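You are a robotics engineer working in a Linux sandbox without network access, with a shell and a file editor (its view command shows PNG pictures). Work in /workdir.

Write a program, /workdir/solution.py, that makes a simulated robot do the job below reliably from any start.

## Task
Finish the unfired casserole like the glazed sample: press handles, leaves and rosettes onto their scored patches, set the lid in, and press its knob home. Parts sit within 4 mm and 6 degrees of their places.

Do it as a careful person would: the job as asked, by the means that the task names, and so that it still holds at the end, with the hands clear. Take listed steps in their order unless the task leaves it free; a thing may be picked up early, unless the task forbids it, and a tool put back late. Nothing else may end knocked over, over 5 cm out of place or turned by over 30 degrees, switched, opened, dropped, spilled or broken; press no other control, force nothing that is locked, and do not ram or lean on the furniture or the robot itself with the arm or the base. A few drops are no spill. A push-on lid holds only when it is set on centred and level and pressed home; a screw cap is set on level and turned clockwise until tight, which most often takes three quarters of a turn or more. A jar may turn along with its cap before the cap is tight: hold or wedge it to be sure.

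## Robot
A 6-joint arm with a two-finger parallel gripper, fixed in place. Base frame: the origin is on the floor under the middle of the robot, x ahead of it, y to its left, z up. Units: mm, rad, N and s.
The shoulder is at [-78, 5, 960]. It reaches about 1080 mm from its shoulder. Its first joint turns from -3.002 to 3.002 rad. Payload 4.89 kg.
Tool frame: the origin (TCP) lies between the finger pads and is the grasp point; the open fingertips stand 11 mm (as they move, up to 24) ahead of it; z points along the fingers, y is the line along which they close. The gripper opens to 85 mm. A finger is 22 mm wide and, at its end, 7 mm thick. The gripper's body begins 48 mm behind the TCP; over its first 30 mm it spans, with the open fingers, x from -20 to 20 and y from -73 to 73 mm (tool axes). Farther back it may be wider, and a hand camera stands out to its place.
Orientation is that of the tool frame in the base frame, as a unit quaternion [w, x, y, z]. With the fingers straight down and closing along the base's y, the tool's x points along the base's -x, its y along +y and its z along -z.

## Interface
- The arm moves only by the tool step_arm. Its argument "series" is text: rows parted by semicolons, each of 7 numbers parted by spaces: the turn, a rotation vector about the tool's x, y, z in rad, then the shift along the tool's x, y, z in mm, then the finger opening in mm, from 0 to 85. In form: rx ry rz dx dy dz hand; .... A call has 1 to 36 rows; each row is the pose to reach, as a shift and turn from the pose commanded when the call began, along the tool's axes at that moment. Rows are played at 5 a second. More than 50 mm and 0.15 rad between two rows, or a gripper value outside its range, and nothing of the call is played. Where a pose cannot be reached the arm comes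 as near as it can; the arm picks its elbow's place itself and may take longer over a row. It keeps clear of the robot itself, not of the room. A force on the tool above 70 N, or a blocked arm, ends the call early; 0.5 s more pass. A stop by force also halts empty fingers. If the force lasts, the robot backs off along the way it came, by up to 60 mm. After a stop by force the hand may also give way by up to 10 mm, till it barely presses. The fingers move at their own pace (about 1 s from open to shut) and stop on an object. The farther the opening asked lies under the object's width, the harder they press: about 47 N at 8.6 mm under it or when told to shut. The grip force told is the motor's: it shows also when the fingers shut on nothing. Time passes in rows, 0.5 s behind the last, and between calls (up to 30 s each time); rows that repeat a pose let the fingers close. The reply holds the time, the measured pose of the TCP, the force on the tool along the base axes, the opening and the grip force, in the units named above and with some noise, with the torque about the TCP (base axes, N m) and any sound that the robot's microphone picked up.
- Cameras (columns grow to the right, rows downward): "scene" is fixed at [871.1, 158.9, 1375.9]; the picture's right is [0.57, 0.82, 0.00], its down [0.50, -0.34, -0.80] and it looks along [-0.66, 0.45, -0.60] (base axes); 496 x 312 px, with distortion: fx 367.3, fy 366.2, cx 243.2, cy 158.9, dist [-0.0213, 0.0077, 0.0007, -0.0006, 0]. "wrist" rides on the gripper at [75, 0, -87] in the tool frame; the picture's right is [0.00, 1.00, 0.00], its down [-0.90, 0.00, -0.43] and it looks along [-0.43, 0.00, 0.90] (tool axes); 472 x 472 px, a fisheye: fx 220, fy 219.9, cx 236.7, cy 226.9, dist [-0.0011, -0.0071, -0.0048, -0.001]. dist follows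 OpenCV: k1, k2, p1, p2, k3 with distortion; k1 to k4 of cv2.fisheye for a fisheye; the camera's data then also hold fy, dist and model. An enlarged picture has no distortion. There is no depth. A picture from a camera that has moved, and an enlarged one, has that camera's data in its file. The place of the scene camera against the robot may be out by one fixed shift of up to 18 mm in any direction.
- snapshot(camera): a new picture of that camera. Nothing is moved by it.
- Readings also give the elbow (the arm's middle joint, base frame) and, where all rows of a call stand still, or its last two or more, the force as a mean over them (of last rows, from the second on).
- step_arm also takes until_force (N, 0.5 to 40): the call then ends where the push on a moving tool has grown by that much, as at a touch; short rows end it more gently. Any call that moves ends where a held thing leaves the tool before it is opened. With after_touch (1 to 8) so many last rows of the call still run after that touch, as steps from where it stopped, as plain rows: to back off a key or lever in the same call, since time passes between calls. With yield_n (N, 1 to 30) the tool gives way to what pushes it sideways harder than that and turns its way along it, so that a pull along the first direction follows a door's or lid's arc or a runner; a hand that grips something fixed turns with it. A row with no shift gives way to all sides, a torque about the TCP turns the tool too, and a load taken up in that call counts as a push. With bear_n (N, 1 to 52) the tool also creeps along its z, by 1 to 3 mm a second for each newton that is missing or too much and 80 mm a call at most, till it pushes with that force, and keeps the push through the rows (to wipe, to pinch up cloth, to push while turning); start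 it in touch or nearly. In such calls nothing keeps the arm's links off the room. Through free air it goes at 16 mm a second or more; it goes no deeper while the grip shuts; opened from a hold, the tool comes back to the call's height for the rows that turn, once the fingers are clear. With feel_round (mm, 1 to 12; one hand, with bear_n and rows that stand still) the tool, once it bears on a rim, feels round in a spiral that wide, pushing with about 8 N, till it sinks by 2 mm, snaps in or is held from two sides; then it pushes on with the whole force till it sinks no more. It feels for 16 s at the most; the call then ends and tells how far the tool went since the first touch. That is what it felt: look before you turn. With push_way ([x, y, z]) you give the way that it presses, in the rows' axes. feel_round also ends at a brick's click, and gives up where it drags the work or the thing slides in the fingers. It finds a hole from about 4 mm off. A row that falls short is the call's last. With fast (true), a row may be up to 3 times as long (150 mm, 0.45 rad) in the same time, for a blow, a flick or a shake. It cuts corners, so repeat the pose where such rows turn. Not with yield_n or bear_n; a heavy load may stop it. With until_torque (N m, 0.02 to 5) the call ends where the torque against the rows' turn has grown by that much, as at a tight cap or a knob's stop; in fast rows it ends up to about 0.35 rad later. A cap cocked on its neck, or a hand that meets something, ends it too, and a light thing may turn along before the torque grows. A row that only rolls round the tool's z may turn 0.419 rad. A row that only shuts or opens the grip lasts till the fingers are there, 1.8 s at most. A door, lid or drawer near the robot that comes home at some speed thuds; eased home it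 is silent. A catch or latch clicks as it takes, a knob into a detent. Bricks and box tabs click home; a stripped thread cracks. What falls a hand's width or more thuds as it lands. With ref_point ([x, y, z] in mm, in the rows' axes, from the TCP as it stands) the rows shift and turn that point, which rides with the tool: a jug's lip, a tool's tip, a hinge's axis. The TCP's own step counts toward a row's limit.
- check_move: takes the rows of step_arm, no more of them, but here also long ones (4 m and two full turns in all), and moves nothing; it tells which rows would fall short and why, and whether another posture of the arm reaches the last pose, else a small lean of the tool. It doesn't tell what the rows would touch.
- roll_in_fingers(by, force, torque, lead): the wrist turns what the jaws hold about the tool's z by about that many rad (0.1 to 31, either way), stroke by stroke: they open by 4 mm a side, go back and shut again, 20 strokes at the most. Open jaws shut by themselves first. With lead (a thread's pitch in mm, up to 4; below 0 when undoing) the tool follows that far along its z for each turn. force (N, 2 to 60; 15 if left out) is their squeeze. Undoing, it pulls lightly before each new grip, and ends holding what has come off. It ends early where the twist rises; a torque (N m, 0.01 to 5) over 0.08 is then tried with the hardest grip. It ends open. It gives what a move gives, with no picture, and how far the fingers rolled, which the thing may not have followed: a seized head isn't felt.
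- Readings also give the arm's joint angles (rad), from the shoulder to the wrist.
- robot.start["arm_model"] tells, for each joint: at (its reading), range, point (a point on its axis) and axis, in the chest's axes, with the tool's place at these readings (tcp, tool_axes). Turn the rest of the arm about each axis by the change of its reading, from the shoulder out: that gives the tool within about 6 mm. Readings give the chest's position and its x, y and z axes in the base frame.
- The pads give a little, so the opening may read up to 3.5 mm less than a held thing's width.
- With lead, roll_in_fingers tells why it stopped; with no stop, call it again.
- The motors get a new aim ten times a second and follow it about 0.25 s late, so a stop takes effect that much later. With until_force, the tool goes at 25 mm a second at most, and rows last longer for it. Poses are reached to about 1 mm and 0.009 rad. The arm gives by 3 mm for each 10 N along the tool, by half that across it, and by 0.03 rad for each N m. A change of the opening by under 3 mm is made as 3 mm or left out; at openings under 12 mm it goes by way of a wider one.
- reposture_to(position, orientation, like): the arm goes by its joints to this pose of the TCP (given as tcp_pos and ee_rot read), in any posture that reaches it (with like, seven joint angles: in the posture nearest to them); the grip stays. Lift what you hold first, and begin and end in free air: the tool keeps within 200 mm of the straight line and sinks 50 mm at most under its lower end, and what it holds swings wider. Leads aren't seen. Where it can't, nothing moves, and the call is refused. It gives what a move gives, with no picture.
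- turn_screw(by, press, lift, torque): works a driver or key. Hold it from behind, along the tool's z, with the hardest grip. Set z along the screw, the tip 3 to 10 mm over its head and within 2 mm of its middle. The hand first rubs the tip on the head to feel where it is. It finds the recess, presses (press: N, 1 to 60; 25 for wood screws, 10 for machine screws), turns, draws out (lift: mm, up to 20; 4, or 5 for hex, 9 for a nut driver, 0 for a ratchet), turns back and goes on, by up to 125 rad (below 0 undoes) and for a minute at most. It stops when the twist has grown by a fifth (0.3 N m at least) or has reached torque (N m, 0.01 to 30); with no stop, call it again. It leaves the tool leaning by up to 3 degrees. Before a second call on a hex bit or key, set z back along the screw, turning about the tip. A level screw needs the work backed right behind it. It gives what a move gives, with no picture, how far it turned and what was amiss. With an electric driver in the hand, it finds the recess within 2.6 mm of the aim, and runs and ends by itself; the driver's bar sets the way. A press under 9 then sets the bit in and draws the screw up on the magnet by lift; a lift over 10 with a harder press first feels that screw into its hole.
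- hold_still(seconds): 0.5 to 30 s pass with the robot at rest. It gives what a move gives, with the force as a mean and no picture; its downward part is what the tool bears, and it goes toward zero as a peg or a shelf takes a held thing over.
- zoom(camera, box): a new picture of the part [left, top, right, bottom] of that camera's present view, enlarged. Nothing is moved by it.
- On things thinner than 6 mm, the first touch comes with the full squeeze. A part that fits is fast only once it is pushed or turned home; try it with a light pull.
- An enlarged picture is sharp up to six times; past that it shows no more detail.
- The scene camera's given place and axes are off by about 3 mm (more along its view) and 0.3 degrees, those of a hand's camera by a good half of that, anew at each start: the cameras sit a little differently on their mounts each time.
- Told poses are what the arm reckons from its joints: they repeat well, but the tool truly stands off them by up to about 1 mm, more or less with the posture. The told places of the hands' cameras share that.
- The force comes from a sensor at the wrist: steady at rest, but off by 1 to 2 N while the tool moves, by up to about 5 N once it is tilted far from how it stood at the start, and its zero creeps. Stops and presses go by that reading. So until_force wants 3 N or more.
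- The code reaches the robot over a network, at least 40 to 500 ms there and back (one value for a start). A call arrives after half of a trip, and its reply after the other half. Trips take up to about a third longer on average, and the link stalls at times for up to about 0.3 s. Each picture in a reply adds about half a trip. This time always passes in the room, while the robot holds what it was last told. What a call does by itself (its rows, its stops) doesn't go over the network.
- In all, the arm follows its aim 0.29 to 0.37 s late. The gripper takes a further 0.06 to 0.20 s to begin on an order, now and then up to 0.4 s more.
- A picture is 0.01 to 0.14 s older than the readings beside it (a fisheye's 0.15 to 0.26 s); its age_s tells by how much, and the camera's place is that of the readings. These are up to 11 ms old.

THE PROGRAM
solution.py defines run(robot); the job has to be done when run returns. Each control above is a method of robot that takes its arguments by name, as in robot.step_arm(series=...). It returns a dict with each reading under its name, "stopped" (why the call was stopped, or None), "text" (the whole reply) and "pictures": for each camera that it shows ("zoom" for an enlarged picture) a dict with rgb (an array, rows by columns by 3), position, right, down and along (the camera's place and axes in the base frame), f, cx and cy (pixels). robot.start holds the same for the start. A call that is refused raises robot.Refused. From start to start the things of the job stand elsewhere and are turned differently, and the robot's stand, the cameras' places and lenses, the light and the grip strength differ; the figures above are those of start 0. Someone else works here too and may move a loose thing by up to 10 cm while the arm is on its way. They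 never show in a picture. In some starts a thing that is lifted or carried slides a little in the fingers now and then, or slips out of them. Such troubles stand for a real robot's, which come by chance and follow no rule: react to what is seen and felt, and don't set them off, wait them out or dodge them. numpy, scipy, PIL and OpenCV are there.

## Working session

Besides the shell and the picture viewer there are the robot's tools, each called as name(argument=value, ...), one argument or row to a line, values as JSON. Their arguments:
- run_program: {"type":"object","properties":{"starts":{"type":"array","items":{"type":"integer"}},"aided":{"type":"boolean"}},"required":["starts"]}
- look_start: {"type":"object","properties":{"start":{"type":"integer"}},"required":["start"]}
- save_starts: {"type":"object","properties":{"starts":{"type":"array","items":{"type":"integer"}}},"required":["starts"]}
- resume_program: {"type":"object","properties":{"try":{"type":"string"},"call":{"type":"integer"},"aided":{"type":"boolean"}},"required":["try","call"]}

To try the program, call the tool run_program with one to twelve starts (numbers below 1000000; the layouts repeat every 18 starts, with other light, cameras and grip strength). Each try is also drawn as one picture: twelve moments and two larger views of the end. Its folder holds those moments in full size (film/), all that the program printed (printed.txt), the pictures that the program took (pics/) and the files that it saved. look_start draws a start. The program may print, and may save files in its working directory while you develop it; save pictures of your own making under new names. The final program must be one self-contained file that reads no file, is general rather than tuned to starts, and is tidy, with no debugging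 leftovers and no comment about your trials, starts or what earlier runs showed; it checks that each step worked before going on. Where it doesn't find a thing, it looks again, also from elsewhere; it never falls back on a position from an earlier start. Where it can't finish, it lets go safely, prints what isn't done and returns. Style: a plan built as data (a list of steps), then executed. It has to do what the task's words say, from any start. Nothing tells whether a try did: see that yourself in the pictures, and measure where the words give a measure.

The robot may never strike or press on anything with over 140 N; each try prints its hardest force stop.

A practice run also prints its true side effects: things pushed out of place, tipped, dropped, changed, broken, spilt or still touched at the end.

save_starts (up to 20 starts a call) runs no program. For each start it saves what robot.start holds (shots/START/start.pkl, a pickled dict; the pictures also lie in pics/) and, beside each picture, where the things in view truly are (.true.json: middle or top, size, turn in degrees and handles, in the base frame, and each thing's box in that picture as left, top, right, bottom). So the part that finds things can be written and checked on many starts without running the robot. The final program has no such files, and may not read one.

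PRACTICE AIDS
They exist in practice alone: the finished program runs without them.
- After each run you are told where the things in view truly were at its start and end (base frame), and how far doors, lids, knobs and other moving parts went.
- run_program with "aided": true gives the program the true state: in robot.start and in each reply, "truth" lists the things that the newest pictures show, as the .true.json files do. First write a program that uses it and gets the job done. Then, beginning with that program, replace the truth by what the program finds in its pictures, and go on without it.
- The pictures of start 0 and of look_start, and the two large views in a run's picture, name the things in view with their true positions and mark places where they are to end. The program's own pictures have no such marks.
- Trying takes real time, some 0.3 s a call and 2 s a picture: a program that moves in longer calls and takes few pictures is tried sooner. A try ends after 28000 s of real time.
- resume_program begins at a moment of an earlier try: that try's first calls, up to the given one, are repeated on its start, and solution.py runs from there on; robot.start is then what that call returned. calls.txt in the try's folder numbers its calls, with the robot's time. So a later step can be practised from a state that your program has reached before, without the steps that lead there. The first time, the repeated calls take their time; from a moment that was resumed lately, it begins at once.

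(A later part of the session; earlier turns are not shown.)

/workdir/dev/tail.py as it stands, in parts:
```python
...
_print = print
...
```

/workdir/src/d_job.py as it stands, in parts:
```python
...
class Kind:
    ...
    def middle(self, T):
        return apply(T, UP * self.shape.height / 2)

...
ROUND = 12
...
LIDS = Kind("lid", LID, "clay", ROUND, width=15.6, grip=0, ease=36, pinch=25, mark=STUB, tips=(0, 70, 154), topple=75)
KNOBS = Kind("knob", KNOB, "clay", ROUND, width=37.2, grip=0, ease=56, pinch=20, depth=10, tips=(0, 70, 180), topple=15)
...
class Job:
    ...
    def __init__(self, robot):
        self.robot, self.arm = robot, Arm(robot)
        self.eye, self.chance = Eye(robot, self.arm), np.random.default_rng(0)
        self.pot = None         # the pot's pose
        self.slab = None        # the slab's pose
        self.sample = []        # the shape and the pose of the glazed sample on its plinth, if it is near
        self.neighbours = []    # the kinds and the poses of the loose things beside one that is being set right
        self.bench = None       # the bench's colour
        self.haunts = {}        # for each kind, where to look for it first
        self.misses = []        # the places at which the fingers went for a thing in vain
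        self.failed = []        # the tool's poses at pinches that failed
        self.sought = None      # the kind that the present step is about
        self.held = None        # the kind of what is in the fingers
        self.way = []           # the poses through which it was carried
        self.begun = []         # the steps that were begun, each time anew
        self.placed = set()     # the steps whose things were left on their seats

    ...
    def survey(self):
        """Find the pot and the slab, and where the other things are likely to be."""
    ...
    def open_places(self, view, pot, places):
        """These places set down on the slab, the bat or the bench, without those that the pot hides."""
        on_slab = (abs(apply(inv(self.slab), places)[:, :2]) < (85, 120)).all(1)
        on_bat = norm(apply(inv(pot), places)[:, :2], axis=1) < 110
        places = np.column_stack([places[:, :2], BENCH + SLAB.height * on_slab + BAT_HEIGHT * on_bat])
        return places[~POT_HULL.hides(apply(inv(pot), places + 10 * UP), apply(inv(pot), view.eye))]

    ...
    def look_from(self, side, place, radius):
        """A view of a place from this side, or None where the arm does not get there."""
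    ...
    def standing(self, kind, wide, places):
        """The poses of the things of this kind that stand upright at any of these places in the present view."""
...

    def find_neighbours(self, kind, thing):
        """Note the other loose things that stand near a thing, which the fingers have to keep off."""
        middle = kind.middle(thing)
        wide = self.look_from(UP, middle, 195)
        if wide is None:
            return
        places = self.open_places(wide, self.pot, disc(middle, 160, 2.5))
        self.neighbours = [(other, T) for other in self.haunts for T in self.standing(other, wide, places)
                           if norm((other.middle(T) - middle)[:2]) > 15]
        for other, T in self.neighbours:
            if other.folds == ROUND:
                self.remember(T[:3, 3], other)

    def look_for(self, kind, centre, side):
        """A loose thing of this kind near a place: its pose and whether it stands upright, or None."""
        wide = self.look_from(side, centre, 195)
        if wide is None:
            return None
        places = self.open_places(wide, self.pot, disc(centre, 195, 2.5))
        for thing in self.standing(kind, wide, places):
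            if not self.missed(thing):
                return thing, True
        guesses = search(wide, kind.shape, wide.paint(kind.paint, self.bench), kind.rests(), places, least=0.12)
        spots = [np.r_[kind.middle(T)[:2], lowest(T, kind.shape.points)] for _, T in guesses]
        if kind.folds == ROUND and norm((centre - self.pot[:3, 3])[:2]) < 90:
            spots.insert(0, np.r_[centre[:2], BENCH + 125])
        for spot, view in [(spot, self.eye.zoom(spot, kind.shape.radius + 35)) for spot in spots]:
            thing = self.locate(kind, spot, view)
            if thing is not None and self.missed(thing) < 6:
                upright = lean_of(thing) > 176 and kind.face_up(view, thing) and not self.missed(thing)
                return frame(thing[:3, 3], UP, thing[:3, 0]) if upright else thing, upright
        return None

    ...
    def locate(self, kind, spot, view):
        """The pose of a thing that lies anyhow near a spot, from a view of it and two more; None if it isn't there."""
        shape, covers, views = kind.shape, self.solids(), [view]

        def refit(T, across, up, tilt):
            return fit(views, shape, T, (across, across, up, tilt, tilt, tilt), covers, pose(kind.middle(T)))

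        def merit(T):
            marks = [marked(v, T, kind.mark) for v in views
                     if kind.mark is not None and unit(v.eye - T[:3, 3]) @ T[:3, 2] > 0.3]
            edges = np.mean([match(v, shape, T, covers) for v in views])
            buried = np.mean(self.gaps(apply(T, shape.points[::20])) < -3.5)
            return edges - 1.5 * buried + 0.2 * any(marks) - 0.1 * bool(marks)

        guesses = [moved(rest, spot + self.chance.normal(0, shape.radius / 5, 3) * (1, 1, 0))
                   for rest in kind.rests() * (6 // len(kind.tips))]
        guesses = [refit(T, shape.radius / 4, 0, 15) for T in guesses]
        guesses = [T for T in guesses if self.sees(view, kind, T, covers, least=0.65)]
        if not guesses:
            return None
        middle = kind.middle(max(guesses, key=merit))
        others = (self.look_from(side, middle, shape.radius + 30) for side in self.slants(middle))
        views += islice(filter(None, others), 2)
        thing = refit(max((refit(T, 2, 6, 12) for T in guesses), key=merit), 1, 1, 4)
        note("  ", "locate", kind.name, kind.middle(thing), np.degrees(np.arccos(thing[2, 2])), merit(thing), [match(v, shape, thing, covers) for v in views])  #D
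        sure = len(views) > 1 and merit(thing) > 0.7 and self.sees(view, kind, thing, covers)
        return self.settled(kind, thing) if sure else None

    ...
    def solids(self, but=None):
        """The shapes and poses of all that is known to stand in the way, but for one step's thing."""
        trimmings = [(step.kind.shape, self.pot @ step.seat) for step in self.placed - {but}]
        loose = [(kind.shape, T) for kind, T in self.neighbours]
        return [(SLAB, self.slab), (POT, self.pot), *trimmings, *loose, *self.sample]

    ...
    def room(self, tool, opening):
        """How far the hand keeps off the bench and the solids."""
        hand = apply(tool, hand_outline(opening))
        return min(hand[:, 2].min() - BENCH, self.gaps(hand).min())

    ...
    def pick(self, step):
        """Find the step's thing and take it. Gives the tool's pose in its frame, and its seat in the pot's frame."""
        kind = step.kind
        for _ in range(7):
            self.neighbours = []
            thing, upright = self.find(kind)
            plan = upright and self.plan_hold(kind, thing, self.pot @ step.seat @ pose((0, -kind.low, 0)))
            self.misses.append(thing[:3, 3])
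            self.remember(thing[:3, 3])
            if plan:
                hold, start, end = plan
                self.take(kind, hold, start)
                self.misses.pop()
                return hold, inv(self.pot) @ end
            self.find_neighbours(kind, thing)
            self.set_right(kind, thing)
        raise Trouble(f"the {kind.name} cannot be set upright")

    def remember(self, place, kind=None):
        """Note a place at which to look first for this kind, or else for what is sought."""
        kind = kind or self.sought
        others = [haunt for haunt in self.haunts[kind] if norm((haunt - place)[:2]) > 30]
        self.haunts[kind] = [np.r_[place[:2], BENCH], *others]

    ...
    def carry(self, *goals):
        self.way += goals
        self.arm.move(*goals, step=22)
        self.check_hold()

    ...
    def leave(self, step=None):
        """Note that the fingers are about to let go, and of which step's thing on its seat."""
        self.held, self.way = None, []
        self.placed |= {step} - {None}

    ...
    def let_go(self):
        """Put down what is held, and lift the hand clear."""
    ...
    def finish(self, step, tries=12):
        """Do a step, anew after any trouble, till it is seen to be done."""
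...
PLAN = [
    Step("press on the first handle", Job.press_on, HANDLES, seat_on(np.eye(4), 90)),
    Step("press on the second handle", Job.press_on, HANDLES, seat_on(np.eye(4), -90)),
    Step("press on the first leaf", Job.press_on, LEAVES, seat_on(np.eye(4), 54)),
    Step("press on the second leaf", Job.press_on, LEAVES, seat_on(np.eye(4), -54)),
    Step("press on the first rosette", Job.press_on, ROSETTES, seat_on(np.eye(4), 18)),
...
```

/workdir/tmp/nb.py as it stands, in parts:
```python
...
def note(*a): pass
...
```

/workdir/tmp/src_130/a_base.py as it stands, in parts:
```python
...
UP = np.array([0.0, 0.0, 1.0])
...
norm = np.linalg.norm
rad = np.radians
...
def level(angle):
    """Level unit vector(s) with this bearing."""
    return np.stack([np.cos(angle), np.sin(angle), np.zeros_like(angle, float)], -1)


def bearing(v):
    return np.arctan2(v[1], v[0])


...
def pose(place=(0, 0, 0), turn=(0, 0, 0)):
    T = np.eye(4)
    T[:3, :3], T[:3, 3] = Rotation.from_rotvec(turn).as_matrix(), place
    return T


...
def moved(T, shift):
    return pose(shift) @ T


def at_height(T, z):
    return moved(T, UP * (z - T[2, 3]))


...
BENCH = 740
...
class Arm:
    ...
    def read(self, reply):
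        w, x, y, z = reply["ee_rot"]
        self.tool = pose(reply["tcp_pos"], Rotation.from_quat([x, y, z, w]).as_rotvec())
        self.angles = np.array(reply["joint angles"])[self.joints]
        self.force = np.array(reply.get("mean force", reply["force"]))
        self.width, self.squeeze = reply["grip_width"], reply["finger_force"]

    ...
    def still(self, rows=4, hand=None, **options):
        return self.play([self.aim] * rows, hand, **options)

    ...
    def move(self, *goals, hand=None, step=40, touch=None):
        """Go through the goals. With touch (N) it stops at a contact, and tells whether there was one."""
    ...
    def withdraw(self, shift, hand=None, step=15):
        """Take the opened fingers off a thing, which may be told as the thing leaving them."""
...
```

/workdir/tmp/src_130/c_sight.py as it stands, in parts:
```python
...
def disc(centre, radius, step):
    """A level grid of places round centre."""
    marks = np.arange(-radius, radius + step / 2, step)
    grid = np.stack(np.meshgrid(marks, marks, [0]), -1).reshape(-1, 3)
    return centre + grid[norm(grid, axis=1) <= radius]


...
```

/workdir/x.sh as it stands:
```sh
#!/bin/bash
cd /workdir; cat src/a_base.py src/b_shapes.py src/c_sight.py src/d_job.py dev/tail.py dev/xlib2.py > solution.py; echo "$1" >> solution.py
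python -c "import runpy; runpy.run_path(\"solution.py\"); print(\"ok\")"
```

resume_program(
  try="130_start5001",
  call=204,
)

```text
start 5001: the program ran to its end; ended at 741 s after 176 calls; force stops 0; side effects: none; picture: runs/132_start5001/film.png
truly, at the start (base frame, mm): loop handle middle [558.0, 583.0, 780.0], turned 46.0 degrees; loop handle middle [615.0, 527.0, 780.0], turned 46.0 degrees; clay leaf middle [502.0, 525.0, 769.0], turned -44.0 degrees; clay leaf middle [559.0, 470.0, 769.0], turned -44.0 degrees; clay rosette middle [446.0, 468.0, 769.0], turned -44.0 degrees; clay rosette middle [504.0, 412.0, 769.0], turned -44.0 degrees; knobless lid middle [162.0, 774.0, 757.0], turned 59.0 degrees; clay knob middle [311.0, 534.0, 754.0], turned -57.0 degrees; slate slab middle [531.0, 497.0, 752.0], turned -44.0 degrees; red tape gun middle [704.0, 342.0, 769.0], turned 55.0 degrees
truly, at the end (base frame, mm): loop handle middle [452.0, 606.0, 844.0], turned 46.0 degrees; loop handle middle [313.0, 743.0, 844.0], turned 46.0 degrees; clay leaf middle [397.0, 586.0, 837.0], turned -170.0 degrees; clay leaf middle [293.0, 687.0, 836.0], turned 82.0 degrees; clay rosette middle [342.0, 593.0, 835.0], turned 64.0 degrees; clay rosette middle [303.0, 632.0, 836.0], turned 118.0 degrees; knobless lid middle [381.0, 673.0, 873.0], turned 44.0 degrees; clay knob middle [381.0, 673.0, 893.0], turned -42.0 degrees; unfired casserole middle [382.0, 674.0, 803.0], turned -44.0 degrees; slate slab middle [531.0, 497.0, 752.0], turned -44.0 degrees; glazed sample middle [527.0, 986.0, 929.0], turned -45.0 degrees
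truly, parts that move: brown carton left top flap turns from 90 (shut) to 0 (open) degrees: 0 at the start, 0 to 0 on the way, 0 at the end; brown carton left wall turns from 90 (shut) to 0 (open) degrees: 2 at the start, 2 to 2 on the way, 2 at the end; brown carton left bottom flap turns from 90 (shut) to 0 (open) degrees: 0 at the start, 0 to 0 on the way, 0 at the end; brown carton front bottom flap turns from 90 (shut) to 0 (open) degrees: 0 at the start, 0 to 0 on the way, 0 at the end
press on the second rosette: the rosette is not where it was #27 c41
survey 0.70,0.35,0.90,0.43 #1 c2
   lid 163.2,774.0 577.2,984.0 #1 c2
   knob 313.2,534.0 82.2,882.0 #1 c2
pot 382.8,675.0 -134.4 mount -0.5,0.2,2.0 0.88,0.83,0.85 #5 c10
sample -324.9,-118.1 0.69 #7 c13
   check 0.4,2.6,-0.0,3.7 0.49,0.02 #9 c16
   check 2.4,3.4,-0.0,-1.2 0.45,0.01 #11 c19
   locate rosette 326.8,561.7,743.7 0.70 0.78 0.75,0.59,0.72 #26 c39
press on the second rosette: the rosette is not where it was #27 c41
   check -0.3,2.6,-0.0,-1.8 0.46,0.02 #29 c46
   check 0.2,2.3,-0.0,-3.3 0.43,0.02 #31 c49
   found rosette 326.7,561.6,740.0 7.7 #33 c52
   locate rosette 326.8,561.6,744.1 0.80 0.83 1.00,0.59,0.61 #40 c63
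   found rosette 326.8,561.8,740.0 7.6 #48 c73
   found knob 310.5,533.8,740.0 0.00 #49 c74
   regrasp 4.0 17.7 lean -30.0 -29.9 w 24.0 tip 0.00 room 1.2 #53 c79
   width 24.0 18.2 #53 c83
   down 0.17 #53 c89
   found rosette 533.9,499.2,765.0 13.8 #55 c95
rosette at 533.4,498.5,765.0 lean 0.00 24.0 17.5 #57 c100
   touch -0.3,-0.5,-0.2,11.5 proud 0.89 #60 c109
   touch 0.4,0.5,-0.1,-0.5 proud 0.46 #62 c116
   force 4.1 #62 c116
   eased 0.5,0.4,-0.1,-0.4 gap 1.9 #64 c120
   check 0.6,-0.5,0.0,-0.2 0.86,0.97 #66 c126
   found lid 162.4,775.4,740.0 0.00 #68 c129
lid at 161.5,774.2,740.0 lean 0.00 15.5 46.8 #70 c134
   in hand 1.3,-0.3,0.2,-0.0,0.2 #71 c136
   touch -0.3,-0.2,0.5 #72 c141
   check -1.0,-0.4,0.0,0.0 0.95,0.96 #74 c146
   found knob 309.0,532.2,740.0 0.00 #76 c149
knob at 309.0,532.0,740.0 lean 0.00 37.5 45.4 #78 c154
   in hand 0.2,-0.3,-0.5,-0.0,-5.2 #79 c156
   lid -0.3,-0.5 #81 c158
   touch -0.4,0.3,2.6 #81 c162
      heard: snap #81 c168
   snap 19.5 #81 c168
   check 1.1,0.1,0.0,0.0 0.88,1.00 #83 c174
```

```bash
cd /workdir && cat > dev/wedge.py <<'EOF'
def put(j, hold, T):
    a = j.arm; kind = j.held
    j.carry(at_height(a.aim, BENCH + 200), at_height(T @ hold, BENCH + 200), moved(T @ hold, 20 * UP))
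    a.move(moved(T @ hold, 0.7 * UP), step=4); j.leave()
    with suppress(Slipped): a.still(5, kind.ease)
    a.withdraw(30 * UP); a.move(at_height(a.aim, BENCH + 200))
def body(j):
    j.survey(); rng = np.random.default_rng(int(j.pot[0, 3] * 1000)); a = j.arm
    step, other = PLAN[[2, 4][rng.integers(2)]], PLAN[[7, 7, 7, 6][rng.integers(4)]]
    b = bearing(j.pot[:3, 0]) + rad(rng.uniform(-40, -10) if other is PLAN[7] else -60)
    def take(s):
        j.sought = s.kind
        for _ in range(3):
            try: return j.pick(s)[0]
            except Trouble as t: print(t); j.let_go()
    hold = take(step)
    spots = [j.haunts[k][0] for k in (KNOBS, LIDS)]
    b = max(b + rad([0, 15, -15, 30, -30]), key=lambda b: min(min(norm(j.pot[:3, 3] + 126 * level(b) - s) - r for s, r in zip(spots, (20, 67))), 65))
    T = next(T for r in range(123, 140) for T in [pose(j.pot[:3, 3] + r * level(b), UP * b)] if j.room(moved(T @ hold, 3 * UP), step.kind.ease) > 1)
    put(j, hold, T); j.haunts[step.kind] = [T[:3, 3]]
    hold = take(other)
    side = b + rad(rng.uniform(-30, 30) if other is PLAN[7] else -35)
    O = pose(T[:3, 3] + level(side) * (other.kind.shape.radius + step.kind.shape.radius + rng.uniform(-6, -1) + 7 * (other is PLAN[6])), UP * b)
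    put(j, hold, O); j.remember(O[:3, 3]); note("=== wedged", step.kind.name, other.kind.name)
    j.misses = []
    op = j.open_places
    def only(view, pot, places):
        P = op(view, pot, places)
        return P[P[:, 2] < BENCH + 20] if not any("down" in n for n in NOTES) else P
    j.open_places = only
    note("=====", "OK" if j.finish(step) else "FAILED")
    k = next(i for i, n in enumerate(NOTES) if "wedged" in n)
    _print(*[n for n in NOTES[k:] if not any(w in n for w in ("check", "touch", "force", "eased", "width"))], sep="\n")
def print(*a): note(*map(str, a))
EOF
./x.sh "$(cat dev/wedge.py)"
```

```text
ok
```

run_program(
  starts=[6001,6002,6003,6004,6005,6006],
  aided=true,
)

```text
start 6001: the program ran to its end; ended at 100 s after 41 calls; force stops 0; side effects: cas lid is still touched; picture: runs/133_start6001/film.png
truly, at the start (base frame, mm): loop handle middle [449.0, 559.0, 780.0], turned 51.0 degrees; loop handle middle [512.0, 508.0, 780.0], turned 51.0 degrees; clay leaf middle [399.0, 496.0, 769.0], turned -39.0 degrees; clay leaf middle [461.0, 446.0, 769.0], turned -39.0 degrees; clay rosette middle [349.0, 434.0, 769.0], turned -39.0 degrees; clay rosette middle [411.0, 384.0, 769.0], turned -39.0 degrees; knobless lid middle [243.0, 919.0, 757.0], turned 118.0 degrees; clay knob middle [142.0, 728.0, 754.0], turned 5.0 degrees; unfired casserole middle [315.0, 675.0, 803.0], turned -45.0 degrees
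truly, at the end (base frame, mm): loop handle middle [449.0, 559.0, 780.0], turned 51.0 degrees; loop handle middle [512.0, 508.0, 780.0], turned 51.0 degrees; clay leaf middle [184.0, 641.0, 744.0], turned -166.0 degrees; clay leaf middle [461.0, 446.0, 769.0], turned -39.0 degrees; clay rosette middle [349.0, 434.0, 769.0], turned -39.0 degrees; clay rosette middle [411.0, 384.0, 769.0], turned -39.0 degrees; knobless lid middle [107.0, 672.0, 773.0], turned 46.0 degrees; clay knob middle [145.0, 732.0, 754.0], turned 5.0 degrees; unfired casserole middle [315.0, 675.0, 803.0], turned -45.0 degrees; white witness cone middle [-38.0, 839.0, 774.0], turned -45.0 degrees; pink witness cone middle [-13.0, 864.0, 774.0], turned -45.0 degrees; dark cone rack middle [-14.0, 863.0, 748.0], turned 45.0 degrees; yellow witness cone middle [13.0, 890.0, 774.0], turned -45.0 degrees; little red pot middle [87.0, 1030.0, 769.0], turned -45.0 degrees; slate slab middle [430.0, 471.0, 752.0], turned -39.0 degrees

start 6002: the program ran to its end; ended at 189 s after 78 calls; force stops 0; side effects: none; picture: runs/133_start6002/film.png
truly, at the start (base frame, mm): loop handle middle [489.0, 575.0, 780.0], turned 44.0 degrees; loop handle middle [545.0, 518.0, 780.0], turned 44.0 degrees; clay leaf middle [432.0, 519.0, 769.0], turned -46.0 degrees; clay leaf middle [488.0, 462.0, 769.0], turned -46.0 degrees; clay rosette middle [375.0, 463.0, 769.0], turned -46.0 degrees; clay rosette middle [431.0, 406.0, 769.0], turned -46.0 degrees; knobless lid middle [152.0, 845.0, 757.0], turned -50.0 degrees; clay knob middle [105.0, 686.0, 754.0], turned -137.0 degrees
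truly, at the end (base frame, mm): loop handle middle [489.0, 575.0, 780.0], turned 44.0 degrees; loop handle middle [545.0, 518.0, 780.0], turned 44.0 degrees; clay leaf middle [432.0, 519.0, 769.0], turned -46.0 degrees; clay leaf middle [329.0, 586.0, 836.0], turned -171.0 degrees; clay rosette middle [375.0, 463.0, 769.0], turned -46.0 degrees; clay rosette middle [431.0, 406.0, 769.0], turned -46.0 degrees; knobless lid middle [152.0, 845.0, 757.0], turned -50.0 degrees; clay knob middle [156.0, 615.0, 754.0], turned 156.0 degrees; unfired casserole middle [315.0, 675.0, 803.0], turned -45.0 degrees; slate slab middle [460.0, 491.0, 752.0], turned -46.0 degrees; glazed sample middle [456.0, 986.0, 929.0], turned -45.0 degrees; red tape gun middle [633.0, 342.0, 769.0], turned 55.0 degrees
truly, parts that move: brown carton left wall turns from 90 (shut) to 0 (open) degrees: 2 at the start, 2 to 2 on the way, 2 at the end; brown carton left top flap turns from 90 (shut) to 0 (open) degrees: 0 at the start, 0 to 0 on the way, 0 at the end
=== wedged leaf knob #18 c49
   found leaf 189.7,621.4,740.0 25.0 #20 c52
leaf at 190.1,622.0,740.0 lean 10.0 16.8 20.0 #22 c57
===== OK #29 c76

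start 6003: the program ran to its end; ended at 175 s after 69 calls; force stops 0; side effects: none; picture: runs/133_start6003/film.png
truly, at the start (base frame, mm): loop handle middle [539.0, 480.0, 780.0], turned 43.0 degrees; loop handle middle [593.0, 422.0, 780.0], turned 43.0 degrees; clay leaf middle [480.0, 425.0, 769.0], turned -47.0 degrees; clay leaf middle [535.0, 367.0, 769.0], turned -47.0 degrees; clay rosette middle [422.0, 371.0, 769.0], turned -47.0 degrees; clay rosette middle [477.0, 312.0, 769.0], turned -47.0 degrees; knobless lid middle [190.0, 760.0, 757.0], turned -137.0 degrees; clay knob middle [285.0, 453.0, 754.0], turned 65.0 degrees; unfired casserole middle [385.0, 605.0, 803.0], turned -45.0 degrees; white witness cone middle [33.0, 768.0, 774.0], turned -45.0 degrees; pink witness cone middle [58.0, 794.0, 774.0], turned -45.0 degrees; yellow witness cone middle [84.0, 819.0, 774.0], turned -45.0 degrees
truly, at the end (base frame, mm): loop handle middle [539.0, 480.0, 780.0], turned 43.0 degrees; loop handle middle [593.0, 422.0, 780.0], turned 43.0 degrees; clay leaf middle [398.0, 515.0, 836.0], turned -171.0 degrees; clay leaf middle [535.0, 367.0, 769.0], turned -47.0 degrees; clay rosette middle [422.0, 371.0, 769.0], turned -47.0 degrees; clay rosette middle [477.0, 312.0, 769.0], turned -47.0 degrees; knobless lid middle [190.0, 760.0, 757.0], turned -137.0 degrees; clay knob middle [223.0, 569.0, 754.0], turned 23.0 degrees; unfired casserole middle [386.0, 604.0, 803.0], turned -45.0 degrees; slate slab middle [508.0, 396.0, 752.0], turned -47.0 degrees; glazed sample middle [527.0, 916.0, 929.0], turned -45.0 degrees; red tape gun middle [704.0, 271.0, 769.0], turned 55.0 degrees
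=== wedged leaf knob #15 c40
   found leaf 255.3,564.9,740.0 17.3 #17 c43
leaf at 256.7,564.6,740.0 lean 10.0 16.8 20.3 #19 c48
===== OK #26 c67

start 6004: the program ran to its end; ended at 332 s after 139 calls; force stops 0; side effects: none; picture: runs/133_start6004/film.png
truly, at the start (base frame, mm): loop handle middle [555.0, 568.0, 780.0], turned 41.0 degrees; loop handle middle [607.0, 508.0, 780.0], turned 41.0 degrees; clay leaf middle [494.0, 516.0, 769.0], turned -49.0 degrees; clay leaf middle [546.0, 455.0, 769.0], turned -49.0 degrees; clay rosette middle [434.0, 464.0, 769.0], turned -49.0 degrees; clay rosette middle [486.0, 403.0, 769.0], turned -49.0 degrees; knobless lid middle [301.0, 934.0, 757.0], turned 103.0 degrees; clay knob middle [143.0, 748.0, 754.0], turned -154.0 degrees; slate slab middle [520.0, 486.0, 752.0], turned -49.0 degrees; unfired casserole middle [385.0, 675.0, 803.0], turned -45.0 degrees
truly, at the end (base frame, mm): loop handle middle [555.0, 568.0, 780.0], turned 41.0 degrees; loop handle middle [607.0, 508.0, 780.0], turned 41.0 degrees; clay leaf middle [494.0, 516.0, 769.0], turned -49.0 degrees; clay leaf middle [546.0, 455.0, 769.0], turned -49.0 degrees; clay rosette middle [434.0, 464.0, 769.0], turned -49.0 degrees; clay rosette middle [344.0, 595.0, 836.0], turned 63.0 degrees; knobless lid middle [301.0, 934.0, 757.0], turned 103.0 degrees; clay knob middle [227.0, 627.0, 754.0], turned 141.0 degrees; unfired casserole middle [386.0, 676.0, 803.0], turned -45.0 degrees; slate slab middle [520.0, 486.0, 752.0], turned -49.0 degrees; glazed sample middle [527.0, 986.0, 929.0], turned -45.0 degrees
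truly, parts that move: brown carton left wall turns from 90 (shut) to 0 (open) degrees: 2 at the start, 2 to 2 on the way, 2 at the end
=== wedged rosette knob #15 c39
   found rosette 257.6,630.2,740.0 19.5 #17 c42
press on the first rosette: the rosette is not where it was #19 c46
   found rosette 257.7,630.4,740.0 19.6 #25 c57
   locate rosette 257.8,630.4,743.9 0.43 0.72 0.93,0.51,0.43 #33 c70
   found rosette 257.7,630.1,740.0 19.4 #40 c79
   found knob 228.3,626.7,740.0 0.00 #41 c80
   regrasp 4.0 0.48 lean 0.00 0.20 w 24.0 tip 0.00 room 1.8 #43 c83
   down 0.61 #43 c94
   found rosette 489.7,409.4,765.0 -6.3 #45 c100
rosette at 489.6,409.8,765.0 lean 0.00 24.1 17.4 #47 c105
===== OK #58 c137

start 6005: the program ran to its end; ended at 281 s after 129 calls; force stops 0; side effects: none; picture: runs/133_start6005/film.png
truly, at the start (base frame, mm): loop handle middle [449.0, 622.0, 780.0], turned 45.0 degrees; loop handle middle [507.0, 566.0, 780.0], turned 45.0 degrees; clay leaf middle [393.0, 565.0, 769.0], turned -45.0 degrees; clay leaf middle [450.0, 509.0, 769.0], turned -45.0 degrees; clay rosette middle [337.0, 508.0, 769.0], turned -45.0 degrees; clay rosette middle [394.0, 452.0, 769.0], turned -45.0 degrees; knobless lid middle [66.0, 824.0, 757.0], turned -137.0 degrees; clay knob middle [231.0, 955.0, 754.0], turned -113.0 degrees; brown carton left bottom flap middle [684.0, 140.0, 748.0], turned to 0.0 degrees (shut 90.0, open 0.0); red tape gun middle [598.0, 377.0, 769.0], turned 55.0 degrees; brown carton front bottom flap middle [699.0, 119.0, 742.0], turned to 0.0 degrees (shut 90.0, open 0.0); brown carton left wall middle [739.0, 195.0, 748.0], turned to 2.0 degrees (shut 90.0, open 0.0); brown carton middle [757.0,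 177.0, 742.0], turned -45.0 degrees; brown carton left top flap middle [794.0, 249.0, 748.0], turned to 0.0 degrees (shut 90.0, open 0.0); brown carton front top flap middle [814.0, 234.0, 742.0], turned to 0.0 degrees (shut 90.0, open 0.0); brown carton back bottom flap middle [798.0, 20.0, 751.0], turned to 0.0 degrees (shut 90.0, open 0.0)
truly, at the end (base frame, mm): loop handle middle [449.0, 622.0, 780.0], turned 45.0 degrees; loop handle middle [507.0, 566.0, 780.0], turned 45.0 degrees; clay leaf middle [393.0, 565.0, 769.0], turned -45.0 degrees; clay leaf middle [450.0, 509.0, 769.0], turned -45.0 degrees; clay rosette middle [238.0, 630.0, 835.0], turned 63.0 degrees; clay rosette middle [394.0, 452.0, 769.0], turned -45.0 degrees; knobless lid middle [66.0, 824.0, 757.0], turned -137.0 degrees; clay knob middle [114.0, 687.0, 754.0], turned 168.0 degrees; unfired casserole middle [279.0, 711.0, 803.0], turned -45.0 degrees; slate slab middle [422.0, 537.0, 752.0], turned -45.0 degrees; glazed sample middle [421.0, 1022.0, 929.0], turned -45.0 degrees
truly, parts that move: brown carton left bottom flap turns from 90 (shut) to 0 (open) degrees: 0 at the start, 0 to 0 on the way, 0 at the end; brown carton front bottom flap turns from 90 (shut) to 0 (open) degrees: 0 at the start, 0 to 0 on the way, 0 at the end; brown carton left wall turns from 90 (shut) to 0 (open) degrees: 2 at the start, 2 to 2 on the way, 2 at the end; brown carton left top flap turns from 90 (shut) to 0 (open) degrees: 0 at the start, 0 to 0 on the way, 0 at the end; brown carton front top flap turns from 90 (shut) to 0 (open) degrees: 0 at the start, 0 to 0 on the way, 0 at the end; brown carton back bottom flap turns from 90 (shut) to 0 (open) degrees: 0 at the start, 0 to 0 on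 the way, 0 at the end
=== wedged rosette knob #15 c41
   found rosette 144.8,686.5,740.0 10.0 #17 c44
press on the first rosette: the rosette is not where it was #19 c49
   found rosette 144.8,686.5,740.0 10.0 #25 c60
   locate rosette 144.7,686.4,743.2 1.2 0.77 1.00,0.61,0.40 #32 c71
   found rosette 145.0,686.3,740.0 10.0 #39 c79
   found lid 65.6,823.9,740.0 0.00 #40 c80
   found knob 113.6,686.9,740.0 0.00 #41 c81
   regrasp 11.0 -1.6 lean 0.00 0.50 w 24.0 tip 0.00 room 2.5 #46 c87
   down 0.21 #46 c97
   found rosette 343.1,512.3,765.0 15.2 #48 c103
rosette at 342.7,512.0,765.0 lean 0.00 24.0 20.5 #50 c108
===== OK #57 c127

start 6006: the program ran to its end; ended at 645 s after 256 calls; force stops 0; side effects: none; picture: runs/133_start6006/film.png
truly, at the start (base frame, mm): loop handle middle [497.0, 464.0, 780.0], turned 44.0 degrees; loop handle middle [552.0, 407.0, 780.0], turned 44.0 degrees; clay leaf middle [439.0, 409.0, 769.0], turned -46.0 degrees; clay leaf middle [495.0, 351.0, 769.0], turned -46.0 degrees; clay rosette middle [382.0, 353.0, 769.0], turned -46.0 degrees; clay rosette middle [437.0, 296.0, 769.0], turned -46.0 degrees; knobless lid middle [277.0, 818.0, 757.0], turned 151.0 degrees; clay knob middle [201.0, 676.0, 754.0], turned -179.0 degrees; slate slab middle [467.0, 380.0, 752.0], turned -46.0 degrees; red tape gun middle [668.0, 235.0, 769.0], turned 55.0 degrees; unfired casserole middle [350.0, 569.0, 803.0], turned -45.0 degrees
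truly, at the end (base frame, mm): loop handle middle [497.0, 464.0, 780.0], turned 44.0 degrees; loop handle middle [552.0, 407.0, 780.0], turned 44.0 degrees; clay leaf middle [439.0, 409.0, 769.0], turned -46.0 degrees; clay leaf middle [495.0, 351.0, 769.0], turned -46.0 degrees; clay rosette middle [309.0, 489.0, 836.0], turned -62.0 degrees; clay rosette middle [437.0, 296.0, 769.0], turned -46.0 degrees; knobless lid middle [277.0, 818.0, 757.0], turned 151.0 degrees; clay knob middle [194.0, 517.0, 754.0], turned 112.0 degrees; unfired casserole middle [350.0, 569.0, 803.0], turned -45.0 degrees; slate slab middle [467.0, 380.0, 752.0], turned -46.0 degrees; glazed sample middle [491.0, 880.0, 929.0], turned -45.0 degrees
=== wedged rosette knob #15 c40
   found rosette 224.1,520.3,740.0 21.9 #17 c43
press on the first rosette: the rosette is not where it was #19 c47
   found rosette 224.1,520.1,740.0 21.8 #25 c58
   locate rosette 224.3,520.3,743.3 1.6 0.64 0.87,0.40,0.35 #34 c75
   locate rosette 223.9,520.9,743.8 2.9 0.56 0.61,0.43,0.34 #43 c92
   locate rosette 223.9,520.4,743.7 2.1 0.58 0.51,0.56,0.37 #62 c121
   locate rosette 378.4,892.1,740.4 24.1 0.04 0.65,0.50,0.05 #81 c145
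press on the first rosette: no loose rosette was found #92 c170
   found rosette 223.9,520.1,740.0 21.6 #98 c182
   locate rosette 224.1,520.3,743.7 1.7 0.70 0.91,0.48,0.42 #106 c198
   found rosette 224.2,520.4,740.0 21.8 #113 c206
   found knob 195.7,517.6,740.0 0.00 #116 c209
   regrasp 7.0 -1.5 lean 0.00 -0.0 w 24.0 tip 0.00 room 2.3 #121 c215
   down 0.91 #121 c225
   found rosette 390.9,354.2,765.0 36.8 #123 c231
rosette at 390.4,354.3,765.0 lean 0.00 24.1 20.7 #125 c236
===== OK #132 c254
```

```bash
cd /workdir && tail -3 runs/133_start6001/notes.txt | cut -c1-200; python - <<'EOF'
p='src/d_job.py'; s=open(p).read()
def rep(a,b):
    global s
    assert s.count(a)==1,(s.count(a),a)
    s=s.replace(a,b)
a=s.index('    def find_neighbours'); b=s.index('    def look_for')
s=s[:a]+'''    def find_neighbours(self, kind, place):
        """Note the loose things of other kinds near a place, which may hide a thing there or block the fingers."""
        wide = self.look_from(UP, place, 195)
        if wide is None:
            return
        places = self.open_places(wide, self.pot, disc(place, 160, 2.5))
        self.neighbours = [(other, T) for other in self.haunts if other is not kind
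                           for T in self.standing(other, wide, places)]
        for other, T in self.neighbours:
            if other.folds == ROUND:
                self.remember(T[:3, 3], other)

'''+s[b:]
rep('''            self.find_neighbours(kind, thing)
''','')
rep('''        middle = kind.middle(max(guesses, key=merit))
''','''        middle = kind.middle(max(guesses, key=merit))
        self.find_neighbours(kind, middle)
        covers = self.solids()
''')
rep("the loose things beside one that is being set right","the loose things beside one that has fallen")
open(p,'w').write(s)
p='dev/wedge.py'; s=open(p).read()
rep("[[7, 7, 7, 6][rng.integers(4)]]","[7]")
rep("    put(j, hold, T); j.haunts","    T = T @ pose(turn=UP * 0); put(j, hold, T); j.haunts")
rep("rng.uniform(-30, 30) if","rng.choice([-1, 1]) * rng.uniform(SIDE[0], SIDE[1]) if")
rep("rng.uniform(-6, -1) +","rng.uniform(-4, -1) +")
rep("+ 7 * (other is PLAN[6])), UP * b)","+ 7 * (other is PLAN[6])), UP * (b + side) / 2)")
open(p,'w').write(s)
EOF
./x.sh "SIDE=(15,55)
$(cat dev/wedge.py)"
```

```text
    raise OutOfReach("the arm fell short")
<run_path>.OutOfReach: the arm fell short
 #15 c39
ok
```

run_program(
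  starts=[6006,6007,6008,6009,6010,6011],
  aided=true,
)

```text
start 6006: the program ran to its end; ended at 344 s after 133 calls; force stops 0; side effects: none; picture: runs/134_start6006/film.png
truly, at the start (base frame, mm): loop handle middle [497.0, 464.0, 780.0], turned 44.0 degrees; loop handle middle [552.0, 407.0, 780.0], turned 44.0 degrees; clay leaf middle [439.0, 409.0, 769.0], turned -46.0 degrees; clay leaf middle [495.0, 351.0, 769.0], turned -46.0 degrees; clay rosette middle [382.0, 353.0, 769.0], turned -46.0 degrees; clay rosette middle [437.0, 296.0, 769.0], turned -46.0 degrees; knobless lid middle [277.0, 818.0, 757.0], turned 151.0 degrees; clay knob middle [201.0, 676.0, 754.0], turned -179.0 degrees; slate slab middle [467.0, 380.0, 752.0], turned -46.0 degrees; red tape gun middle [668.0, 235.0, 769.0], turned 55.0 degrees; unfired casserole middle [350.0, 569.0, 803.0], turned -45.0 degrees
truly, at the end (base frame, mm): loop handle middle [497.0, 464.0, 780.0], turned 44.0 degrees; loop handle middle [552.0, 407.0, 780.0], turned 44.0 degrees; clay leaf middle [439.0, 409.0, 769.0], turned -46.0 degrees; clay leaf middle [495.0, 351.0, 769.0], turned -46.0 degrees; clay rosette middle [308.0, 488.0, 836.0], turned -173.0 degrees; clay rosette middle [437.0, 296.0, 769.0], turned -46.0 degrees; knobless lid middle [277.0, 818.0, 757.0], turned 151.0 degrees; clay knob middle [205.0, 527.0, 754.0], turned 120.0 degrees; unfired casserole middle [350.0, 569.0, 803.0], turned -45.0 degrees; slate slab middle [467.0, 380.0, 752.0], turned -46.0 degrees; glazed sample middle [491.0, 880.0, 929.0], turned -45.0 degrees
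=== wedged rosette knob #18 c48
   found rosette 216.5,550.9,740.0 7.7 #20 c51
press on the first rosette: the fingers met something beside the rosette #21 c54
   found rosette 216.6,550.7,740.0 7.6 #27 c65
   found knob 200.8,524.9,740.0 0.00 #39 c78
   locate rosette 216.6,550.9,743.6 0.97 0.91 0.98,0.86,0.60 #43 c87
   regrasp 4.0 17.2 lean -30.0 -29.2 w 24.0 tip 0.00 room 1.3 #44 c90
   down 0.23 #44 c100
   found rosette 390.3,352.8,765.0 14.4 #46 c106
rosette at 389.6,352.7,765.0 lean 0.00 24.1 16.9 #48 c111
===== OK #55 c131

start 6007: the program ran to its end; ended at 264 s after 124 calls; force stops 0; side effects: none; picture: runs/134_start6007/film.png
truly, at the start (base frame, mm): loop handle middle [444.0, 605.0, 780.0], turned 45.0 degrees; loop handle middle [500.0, 548.0, 780.0], turned 45.0 degrees; clay leaf middle [387.0, 548.0, 769.0], turned -45.0 degrees; clay leaf middle [444.0, 491.0, 769.0], turned -45.0 degrees; clay rosette middle [331.0, 491.0, 769.0], turned -45.0 degrees; clay rosette middle [387.0, 435.0, 769.0], turned -45.0 degrees; knobless lid middle [164.0, 916.0, 757.0], turned 65.0 degrees; clay knob middle [57.0, 639.0, 754.0], turned -125.0 degrees; unfired casserole middle [244.0, 675.0, 803.0], turned -45.0 degrees
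truly, at the end (base frame, mm): loop handle middle [444.0, 605.0, 780.0], turned 45.0 degrees; loop handle middle [500.0, 548.0, 780.0], turned 45.0 degrees; clay leaf middle [387.0, 548.0, 769.0], turned -45.0 degrees; clay leaf middle [258.0, 586.0, 836.0], turned -171.0 degrees; clay rosette middle [331.0, 491.0, 769.0], turned -45.0 degrees; clay rosette middle [387.0, 435.0, 769.0], turned -45.0 degrees; knobless lid middle [164.0, 916.0, 757.0], turned 65.0 degrees; clay knob middle [132.0, 555.0, 754.0], turned -156.0 degrees; unfired casserole middle [244.0, 675.0, 803.0], turned -45.0 degrees; slate slab middle [416.0, 520.0, 752.0], turned -45.0 degrees; glazed sample middle [385.0, 986.0, 929.0], turned -45.0 degrees; red tape gun middle [562.0, 342.0, 769.0], turned 55.0 degrees
truly, parts that move: brown carton left wall turns from 90 (shut) to 0 (open) degrees: 2 at the start, 2 to 2 on the way, 2 at the end; brown carton left bottom flap turns from 90 (shut) to 0 (open) degrees: 0 at the start, 0 to 0 on the way, 0 at the end
=== wedged leaf knob #15 c41
   found leaf 137.6,591.1,740.0 38.1 #17 c44
press on the first leaf: the fingers met something beside the leaf #18 c47
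   found leaf 137.8,591.1,740.0 37.8 #24 c58
   found knob 131.4,555.3,740.0 0.00 #35 c70
   locate leaf 137.6,591.1,743.6 0.85 1.1 0.98,0.97,1.00 #40 c80
   regrasp 2.0 12.8 lean -15.0 -14.4 w 16.8 tip 0.00 room 1.2 #41 c82
   down 0.37 #41 c92
   found leaf 431.8,489.9,765.0 59.9 #43 c98
leaf at 432.2,490.2,765.0 lean 0.00 16.9 18.6 #45 c103
===== OK #52 c122

start 6008: the program ran to its end; ended at 316 s after 128 calls; force stops 0; side effects: none; picture: runs/134_start6008/film.png
truly, at the start (base frame, mm): loop handle middle [507.0, 522.0, 780.0], turned 43.0 degrees; loop handle middle [561.0, 464.0, 780.0], turned 43.0 degrees; clay leaf middle [448.0, 467.0, 769.0], turned -47.0 degrees; clay leaf middle [503.0, 409.0, 769.0], turned -47.0 degrees; clay rosette middle [390.0, 412.0, 769.0], turned -47.0 degrees; clay rosette middle [445.0, 354.0, 769.0], turned -47.0 degrees; knobless lid middle [233.0, 861.0, 757.0], turned -110.0 degrees; clay knob middle [56.0, 659.0, 754.0], turned -39.0 degrees; red tape gun middle [633.0, 271.0, 769.0], turned 55.0 degrees; slate slab middle [476.0, 438.0, 752.0], turned -47.0 degrees; brown carton left bottom flap middle [719.0, 34.0, 748.0], turned to 0.0 degrees (shut 90.0, open 0.0)
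truly, at the end (base frame, mm): loop handle middle [507.0, 522.0, 780.0], turned 43.0 degrees; loop handle middle [561.0, 464.0, 780.0], turned 43.0 degrees; clay leaf middle [448.0, 467.0, 769.0], turned -47.0 degrees; clay leaf middle [503.0, 409.0, 769.0], turned -47.0 degrees; clay rosette middle [400.0, 412.0, 769.0], turned 15.0 degrees; clay rosette middle [274.0, 524.0, 835.0], turned 63.0 degrees; knobless lid middle [233.0, 861.0, 757.0], turned -110.0 degrees; clay knob middle [158.0, 602.0, 754.0], turned -144.0 degrees; unfired casserole middle [315.0, 605.0, 803.0], turned -45.0 degrees; slate slab middle [476.0, 438.0, 752.0], turned -47.0 degrees; glazed sample middle [456.0, 916.0, 929.0], turned -45.0 degrees
truly, parts that move: brown carton left bottom flap turns from 90 (shut) to 0 (open) degrees: 0 at the start, 0 to 0 on the way, 0 at the end; brown carton left wall turns from 90 (shut) to 0 (open) degrees: 2 at the start, 2 to 2 on the way, 2 at the end; brown carton left top flap turns from 90 (shut) to 0 (open) degrees: 0 at the start, 0 to 0 on the way, 0 at the end; brown carton front bottom flap turns from 90 (shut) to 0 (open) degrees: 0 at the start, 0 to 0 on the way, 0 at the end
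=== wedged rosette knob #15 c41
   found rosette 182.4,582.3,740.0 8.7 #17 c44
press on the first rosette: the fingers met something beside the rosette #18 c48
   found rosette 182.4,582.3,740.0 8.8 #24 c59
   found knob 159.6,600.7,740.0 0.00 #36 c72
   locate rosette 182.4,582.2,743.8 1.2 0.97 0.98,0.80,0.84 #40 c80
   regrasp 4.0 24.4 lean -30.0 -29.2 w 24.0 tip 0.00 room 1.2 #41 c83
   down 0.53 #41 c95
   found rosette 445.6,353.8,765.0 -1.9 #43 c101
rosette at 444.9,354.4,765.0 lean 0.00 24.0 18.0 #45 c106
===== OK #52 c126

start 6009: the program ran to its end; ended at 298 s after 137 calls; force stops 0; side effects: none; picture: runs/134_start6009/film.png
truly, at the start (base frame, mm): loop handle middle [558.0, 583.0, 780.0], turned 46.0 degrees; loop handle middle [615.0, 527.0, 780.0], turned 46.0 degrees; clay leaf middle [502.0, 525.0, 769.0], turned -44.0 degrees; clay leaf middle [559.0, 470.0, 769.0], turned -44.0 degrees; clay rosette middle [446.0, 468.0, 769.0], turned -44.0 degrees; clay rosette middle [504.0, 412.0, 769.0], turned -44.0 degrees; knobless lid middle [162.0, 774.0, 757.0], turned 59.0 degrees; clay knob middle [311.0, 534.0, 754.0], turned -57.0 degrees; unfired casserole middle [385.0, 675.0, 803.0], turned -45.0 degrees
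truly, at the end (base frame, mm): loop handle middle [558.0, 583.0, 780.0], turned 46.0 degrees; loop handle middle [615.0, 527.0, 780.0], turned 46.0 degrees; clay leaf middle [502.0, 525.0, 769.0], turned -44.0 degrees; clay leaf middle [559.0, 470.0, 769.0], turned -44.0 degrees; clay rosette middle [446.0, 468.0, 769.0], turned -44.0 degrees; clay rosette middle [344.0, 594.0, 835.0], turned 8.0 degrees; knobless lid middle [162.0, 774.0, 757.0], turned 59.0 degrees; clay knob middle [245.0, 592.0, 754.0], turned -78.0 degrees; unfired casserole middle [385.0, 675.0, 803.0], turned -45.0 degrees; slate slab middle [531.0, 497.0, 752.0], turned -44.0 degrees; glazed sample middle [527.0, 986.0, 929.0], turned -45.0 degrees
truly, parts that move: brown carton left wall turns from 90 (shut) to 0 (open) degrees: 2 at the start, 2 to 2 on the way, 2 at the end; brown carton left top flap turns from 90 (shut) to 0 (open) degrees: 0 at the start, 0 to 0 on the way, 0 at the end
=== wedged rosette knob #15 c40
   found rosette 263.5,617.3,740.0 25.3 #17 c43
press on the first rosette: the fingers met something beside the rosette #18 c46
   found rosette 263.4,617.3,740.0 25.5 #24 c57
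   found knob 245.5,592.4,740.0 0.00 #36 c70
   locate rosette 263.4,617.3,743.8 1.0 0.96 1.00,0.88,0.70 #40 c79
   regrasp 7.0 -2.0 lean 0.00 1.0 w 24.0 tip 0.00 room 2.5 #41 c82
   down 0.41 #41 c92
   found rosette 507.3,418.4,765.0 7.5 #43 c98
rosette at 506.7,418.2,765.0 lean 0.00 24.0 17.5 #45 c103
===== OK #56 c135

start 6010: the program ran to its end; ended at 210 s after 97 calls; force stops 0; side effects: none; picture: runs/134_start6010/film.png
truly, at the start (base frame, mm): loop handle middle [410.0, 578.0, 780.0], turned 45.0 degrees; loop handle middle [467.0, 521.0, 780.0], turned 45.0 degrees; clay leaf middle [354.0, 521.0, 769.0], turned -45.0 degrees; clay leaf middle [410.0, 465.0, 769.0], turned -45.0 degrees; clay rosette middle [297.0, 465.0, 769.0], turned -45.0 degrees; clay rosette middle [353.0, 408.0, 769.0], turned -45.0 degrees; knobless lid middle [76.0, 831.0, 757.0], turned -4.0 degrees; clay knob middle [58.0, 649.0, 754.0], turned -123.0 degrees; unfired casserole middle [244.0, 675.0, 803.0], turned -45.0 degrees; slate slab middle [382.0, 493.0, 752.0], turned -45.0 degrees
truly, at the end (base frame, mm): loop handle middle [410.0, 578.0, 780.0], turned 45.0 degrees; loop handle middle [467.0, 521.0, 780.0], turned 45.0 degrees; clay leaf middle [354.0, 521.0, 769.0], turned -45.0 degrees; clay leaf middle [410.0, 465.0, 769.0], turned -45.0 degrees; clay rosette middle [203.0, 593.0, 835.0], turned 63.0 degrees; clay rosette middle [353.0, 408.0, 769.0], turned -45.0 degrees; knobless lid middle [76.0, 831.0, 757.0], turned -4.0 degrees; clay knob middle [136.0, 547.0, 754.0], turned -159.0 degrees; unfired casserole middle [244.0, 675.0, 803.0], turned -45.0 degrees; slate slab middle [382.0, 493.0, 752.0], turned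 -45.0 degrees; glazed sample middle [385.0, 986.0, 929.0], turned -45.0 degrees
=== wedged rosette knob #18 c46
   found rosette 150.3,577.3,740.0 1.2 #20 c49
rosette at 149.8,577.3,740.0 lean 10.0 24.0 17.9 #22 c54
===== OK #35 c95

start 6011: the program ran to its end; ended at 321 s after 135 calls; force stops 0; side effects: none; picture: runs/134_start6011/film.png
truly, at the start (base frame, mm): loop handle middle [508.0, 531.0, 780.0], turned 48.0 degrees; loop handle middle [567.0, 477.0, 780.0], turned 48.0 degrees; clay leaf middle [454.0, 472.0, 769.0], turned -42.0 degrees; clay leaf middle [513.0, 418.0, 769.0], turned -42.0 degrees; clay rosette middle [400.0, 413.0, 769.0], turned -42.0 degrees; clay rosette middle [459.0, 359.0, 769.0], turned -42.0 degrees; knobless lid middle [253.0, 905.0, 757.0], turned 64.0 degrees; clay knob middle [187.0, 683.0, 754.0], turned -138.0 degrees; red tape gun middle [668.0, 306.0, 769.0], turned 55.0 degrees; brown carton left bottom flap middle [755.0, 69.0, 748.0], turned to 0.0 degrees (shut 90.0, open 0.0); brown carton front bottom flap middle [770.0, 49.0, 742.0], turned to 0.0 degrees (shut 90.0, open 0.0); brown carton left wall middle [810.0, 124.0, 748.0], turned to 2.0 degrees (shut 90.0, open 0.0); brown carton middle [827.0, 106.0, 742.0], turned -45.0 degrees; brown carton left top flap middle [864.0, 179.0, 748.0], turned to 0.0 degrees (shut 90.0, open 0.0); slate slab middle [484.0, 445.0, 752.0], turned -42.0 degrees; brown carton front top flap middle [885.0, 164.0, 742.0], turned to 0.0 degrees (shut 90.0, open 0.0)
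truly, at the end (base frame, mm): loop handle middle [508.0, 531.0, 780.0], turned 48.0 degrees; loop handle middle [567.0, 477.0, 780.0], turned 48.0 degrees; clay leaf middle [454.0, 472.0, 769.0], turned -42.0 degrees; clay leaf middle [513.0, 418.0, 769.0], turned -42.0 degrees; clay rosette middle [309.0, 558.0, 835.0], turned 62.0 degrees; clay rosette middle [461.0, 364.0, 769.0], turned -105.0 degrees; knobless lid middle [253.0, 905.0, 757.0], turned 64.0 degrees; clay knob middle [210.0, 563.0, 754.0], turned 176.0 degrees; unfired casserole middle [350.0, 640.0, 803.0], turned -45.0 degrees; slate slab middle [484.0, 445.0, 752.0], turned -42.0 degrees; glazed sample middle [491.0, 951.0, 929.0], turned -45.0 degrees
truly, parts that move: brown carton left bottom flap turns from 90 (shut) to 0 (open) degrees: 0 at the start, 0 to 0 on the way, 0 at the end; brown carton front bottom flap turns from 90 (shut) to 0 (open) degrees: 0 at the start, 0 to 0 on the way, 0 at the end; brown carton left wall turns from 90 (shut) to 0 (open) degrees: 2 at the start, 2 to 2 on the way, 2 at the end; brown carton left top flap turns from 90 (shut) to 0 (open) degrees: 0 at the start, 0 to 0 on the way, 0 at the end; brown carton front top flap turns from 90 (shut) to 0 (open) degrees: 0 at the start, 0 to 0 on the way, 0 at the end
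=== wedged rosette knob #18 c47
   found rosette 222.5,592.5,740.0 20.7 #20 c50
press on the first rosette: the fingers met something beside the rosette #21 c53
   found rosette 222.4,592.6,740.0 20.9 #27 c64
   found knob 209.9,563.7,740.0 0.00 #40 c78
   locate rosette 222.5,592.7,743.4 0.96 0.97 0.96,0.97,0.69 #46 c89
   regrasp 4.0 17.7 lean -30.0 -30.6 w 24.0 tip 0.00 room 1.3 #47 c92
   down 0.23 #47 c102
   found rosette 399.5,412.5,765.0 2.9 #49 c108
rosette at 399.2,412.6,765.0 lean 0.00 24.0 17.8 #51 c113
===== OK #58 c133
```

```bash
cd /workdir && ./x.sh "SIDE=(15,55)
$(cat dev/wedge.py)
_pr, _pn, _ph = Job.plan_regrasp, Job.plan_nudge, Job.plan_hold
hemmed = lambda: any('wedged' in n for n in NOTES) and not any('pushed' in n for n in NOTES)
Job.plan_regrasp = lambda s, k, *a: None if hemmed() else _pr(s, k, *a)
Job.plan_hold = lambda s, k, *a: None if hemmed() else _ph(s, k, *a)
Job.plan_nudge = lambda s, k, *a: None if hemmed() and k is not KNOBS else _pn(s, k, *a)
"
```

```text
ok
```

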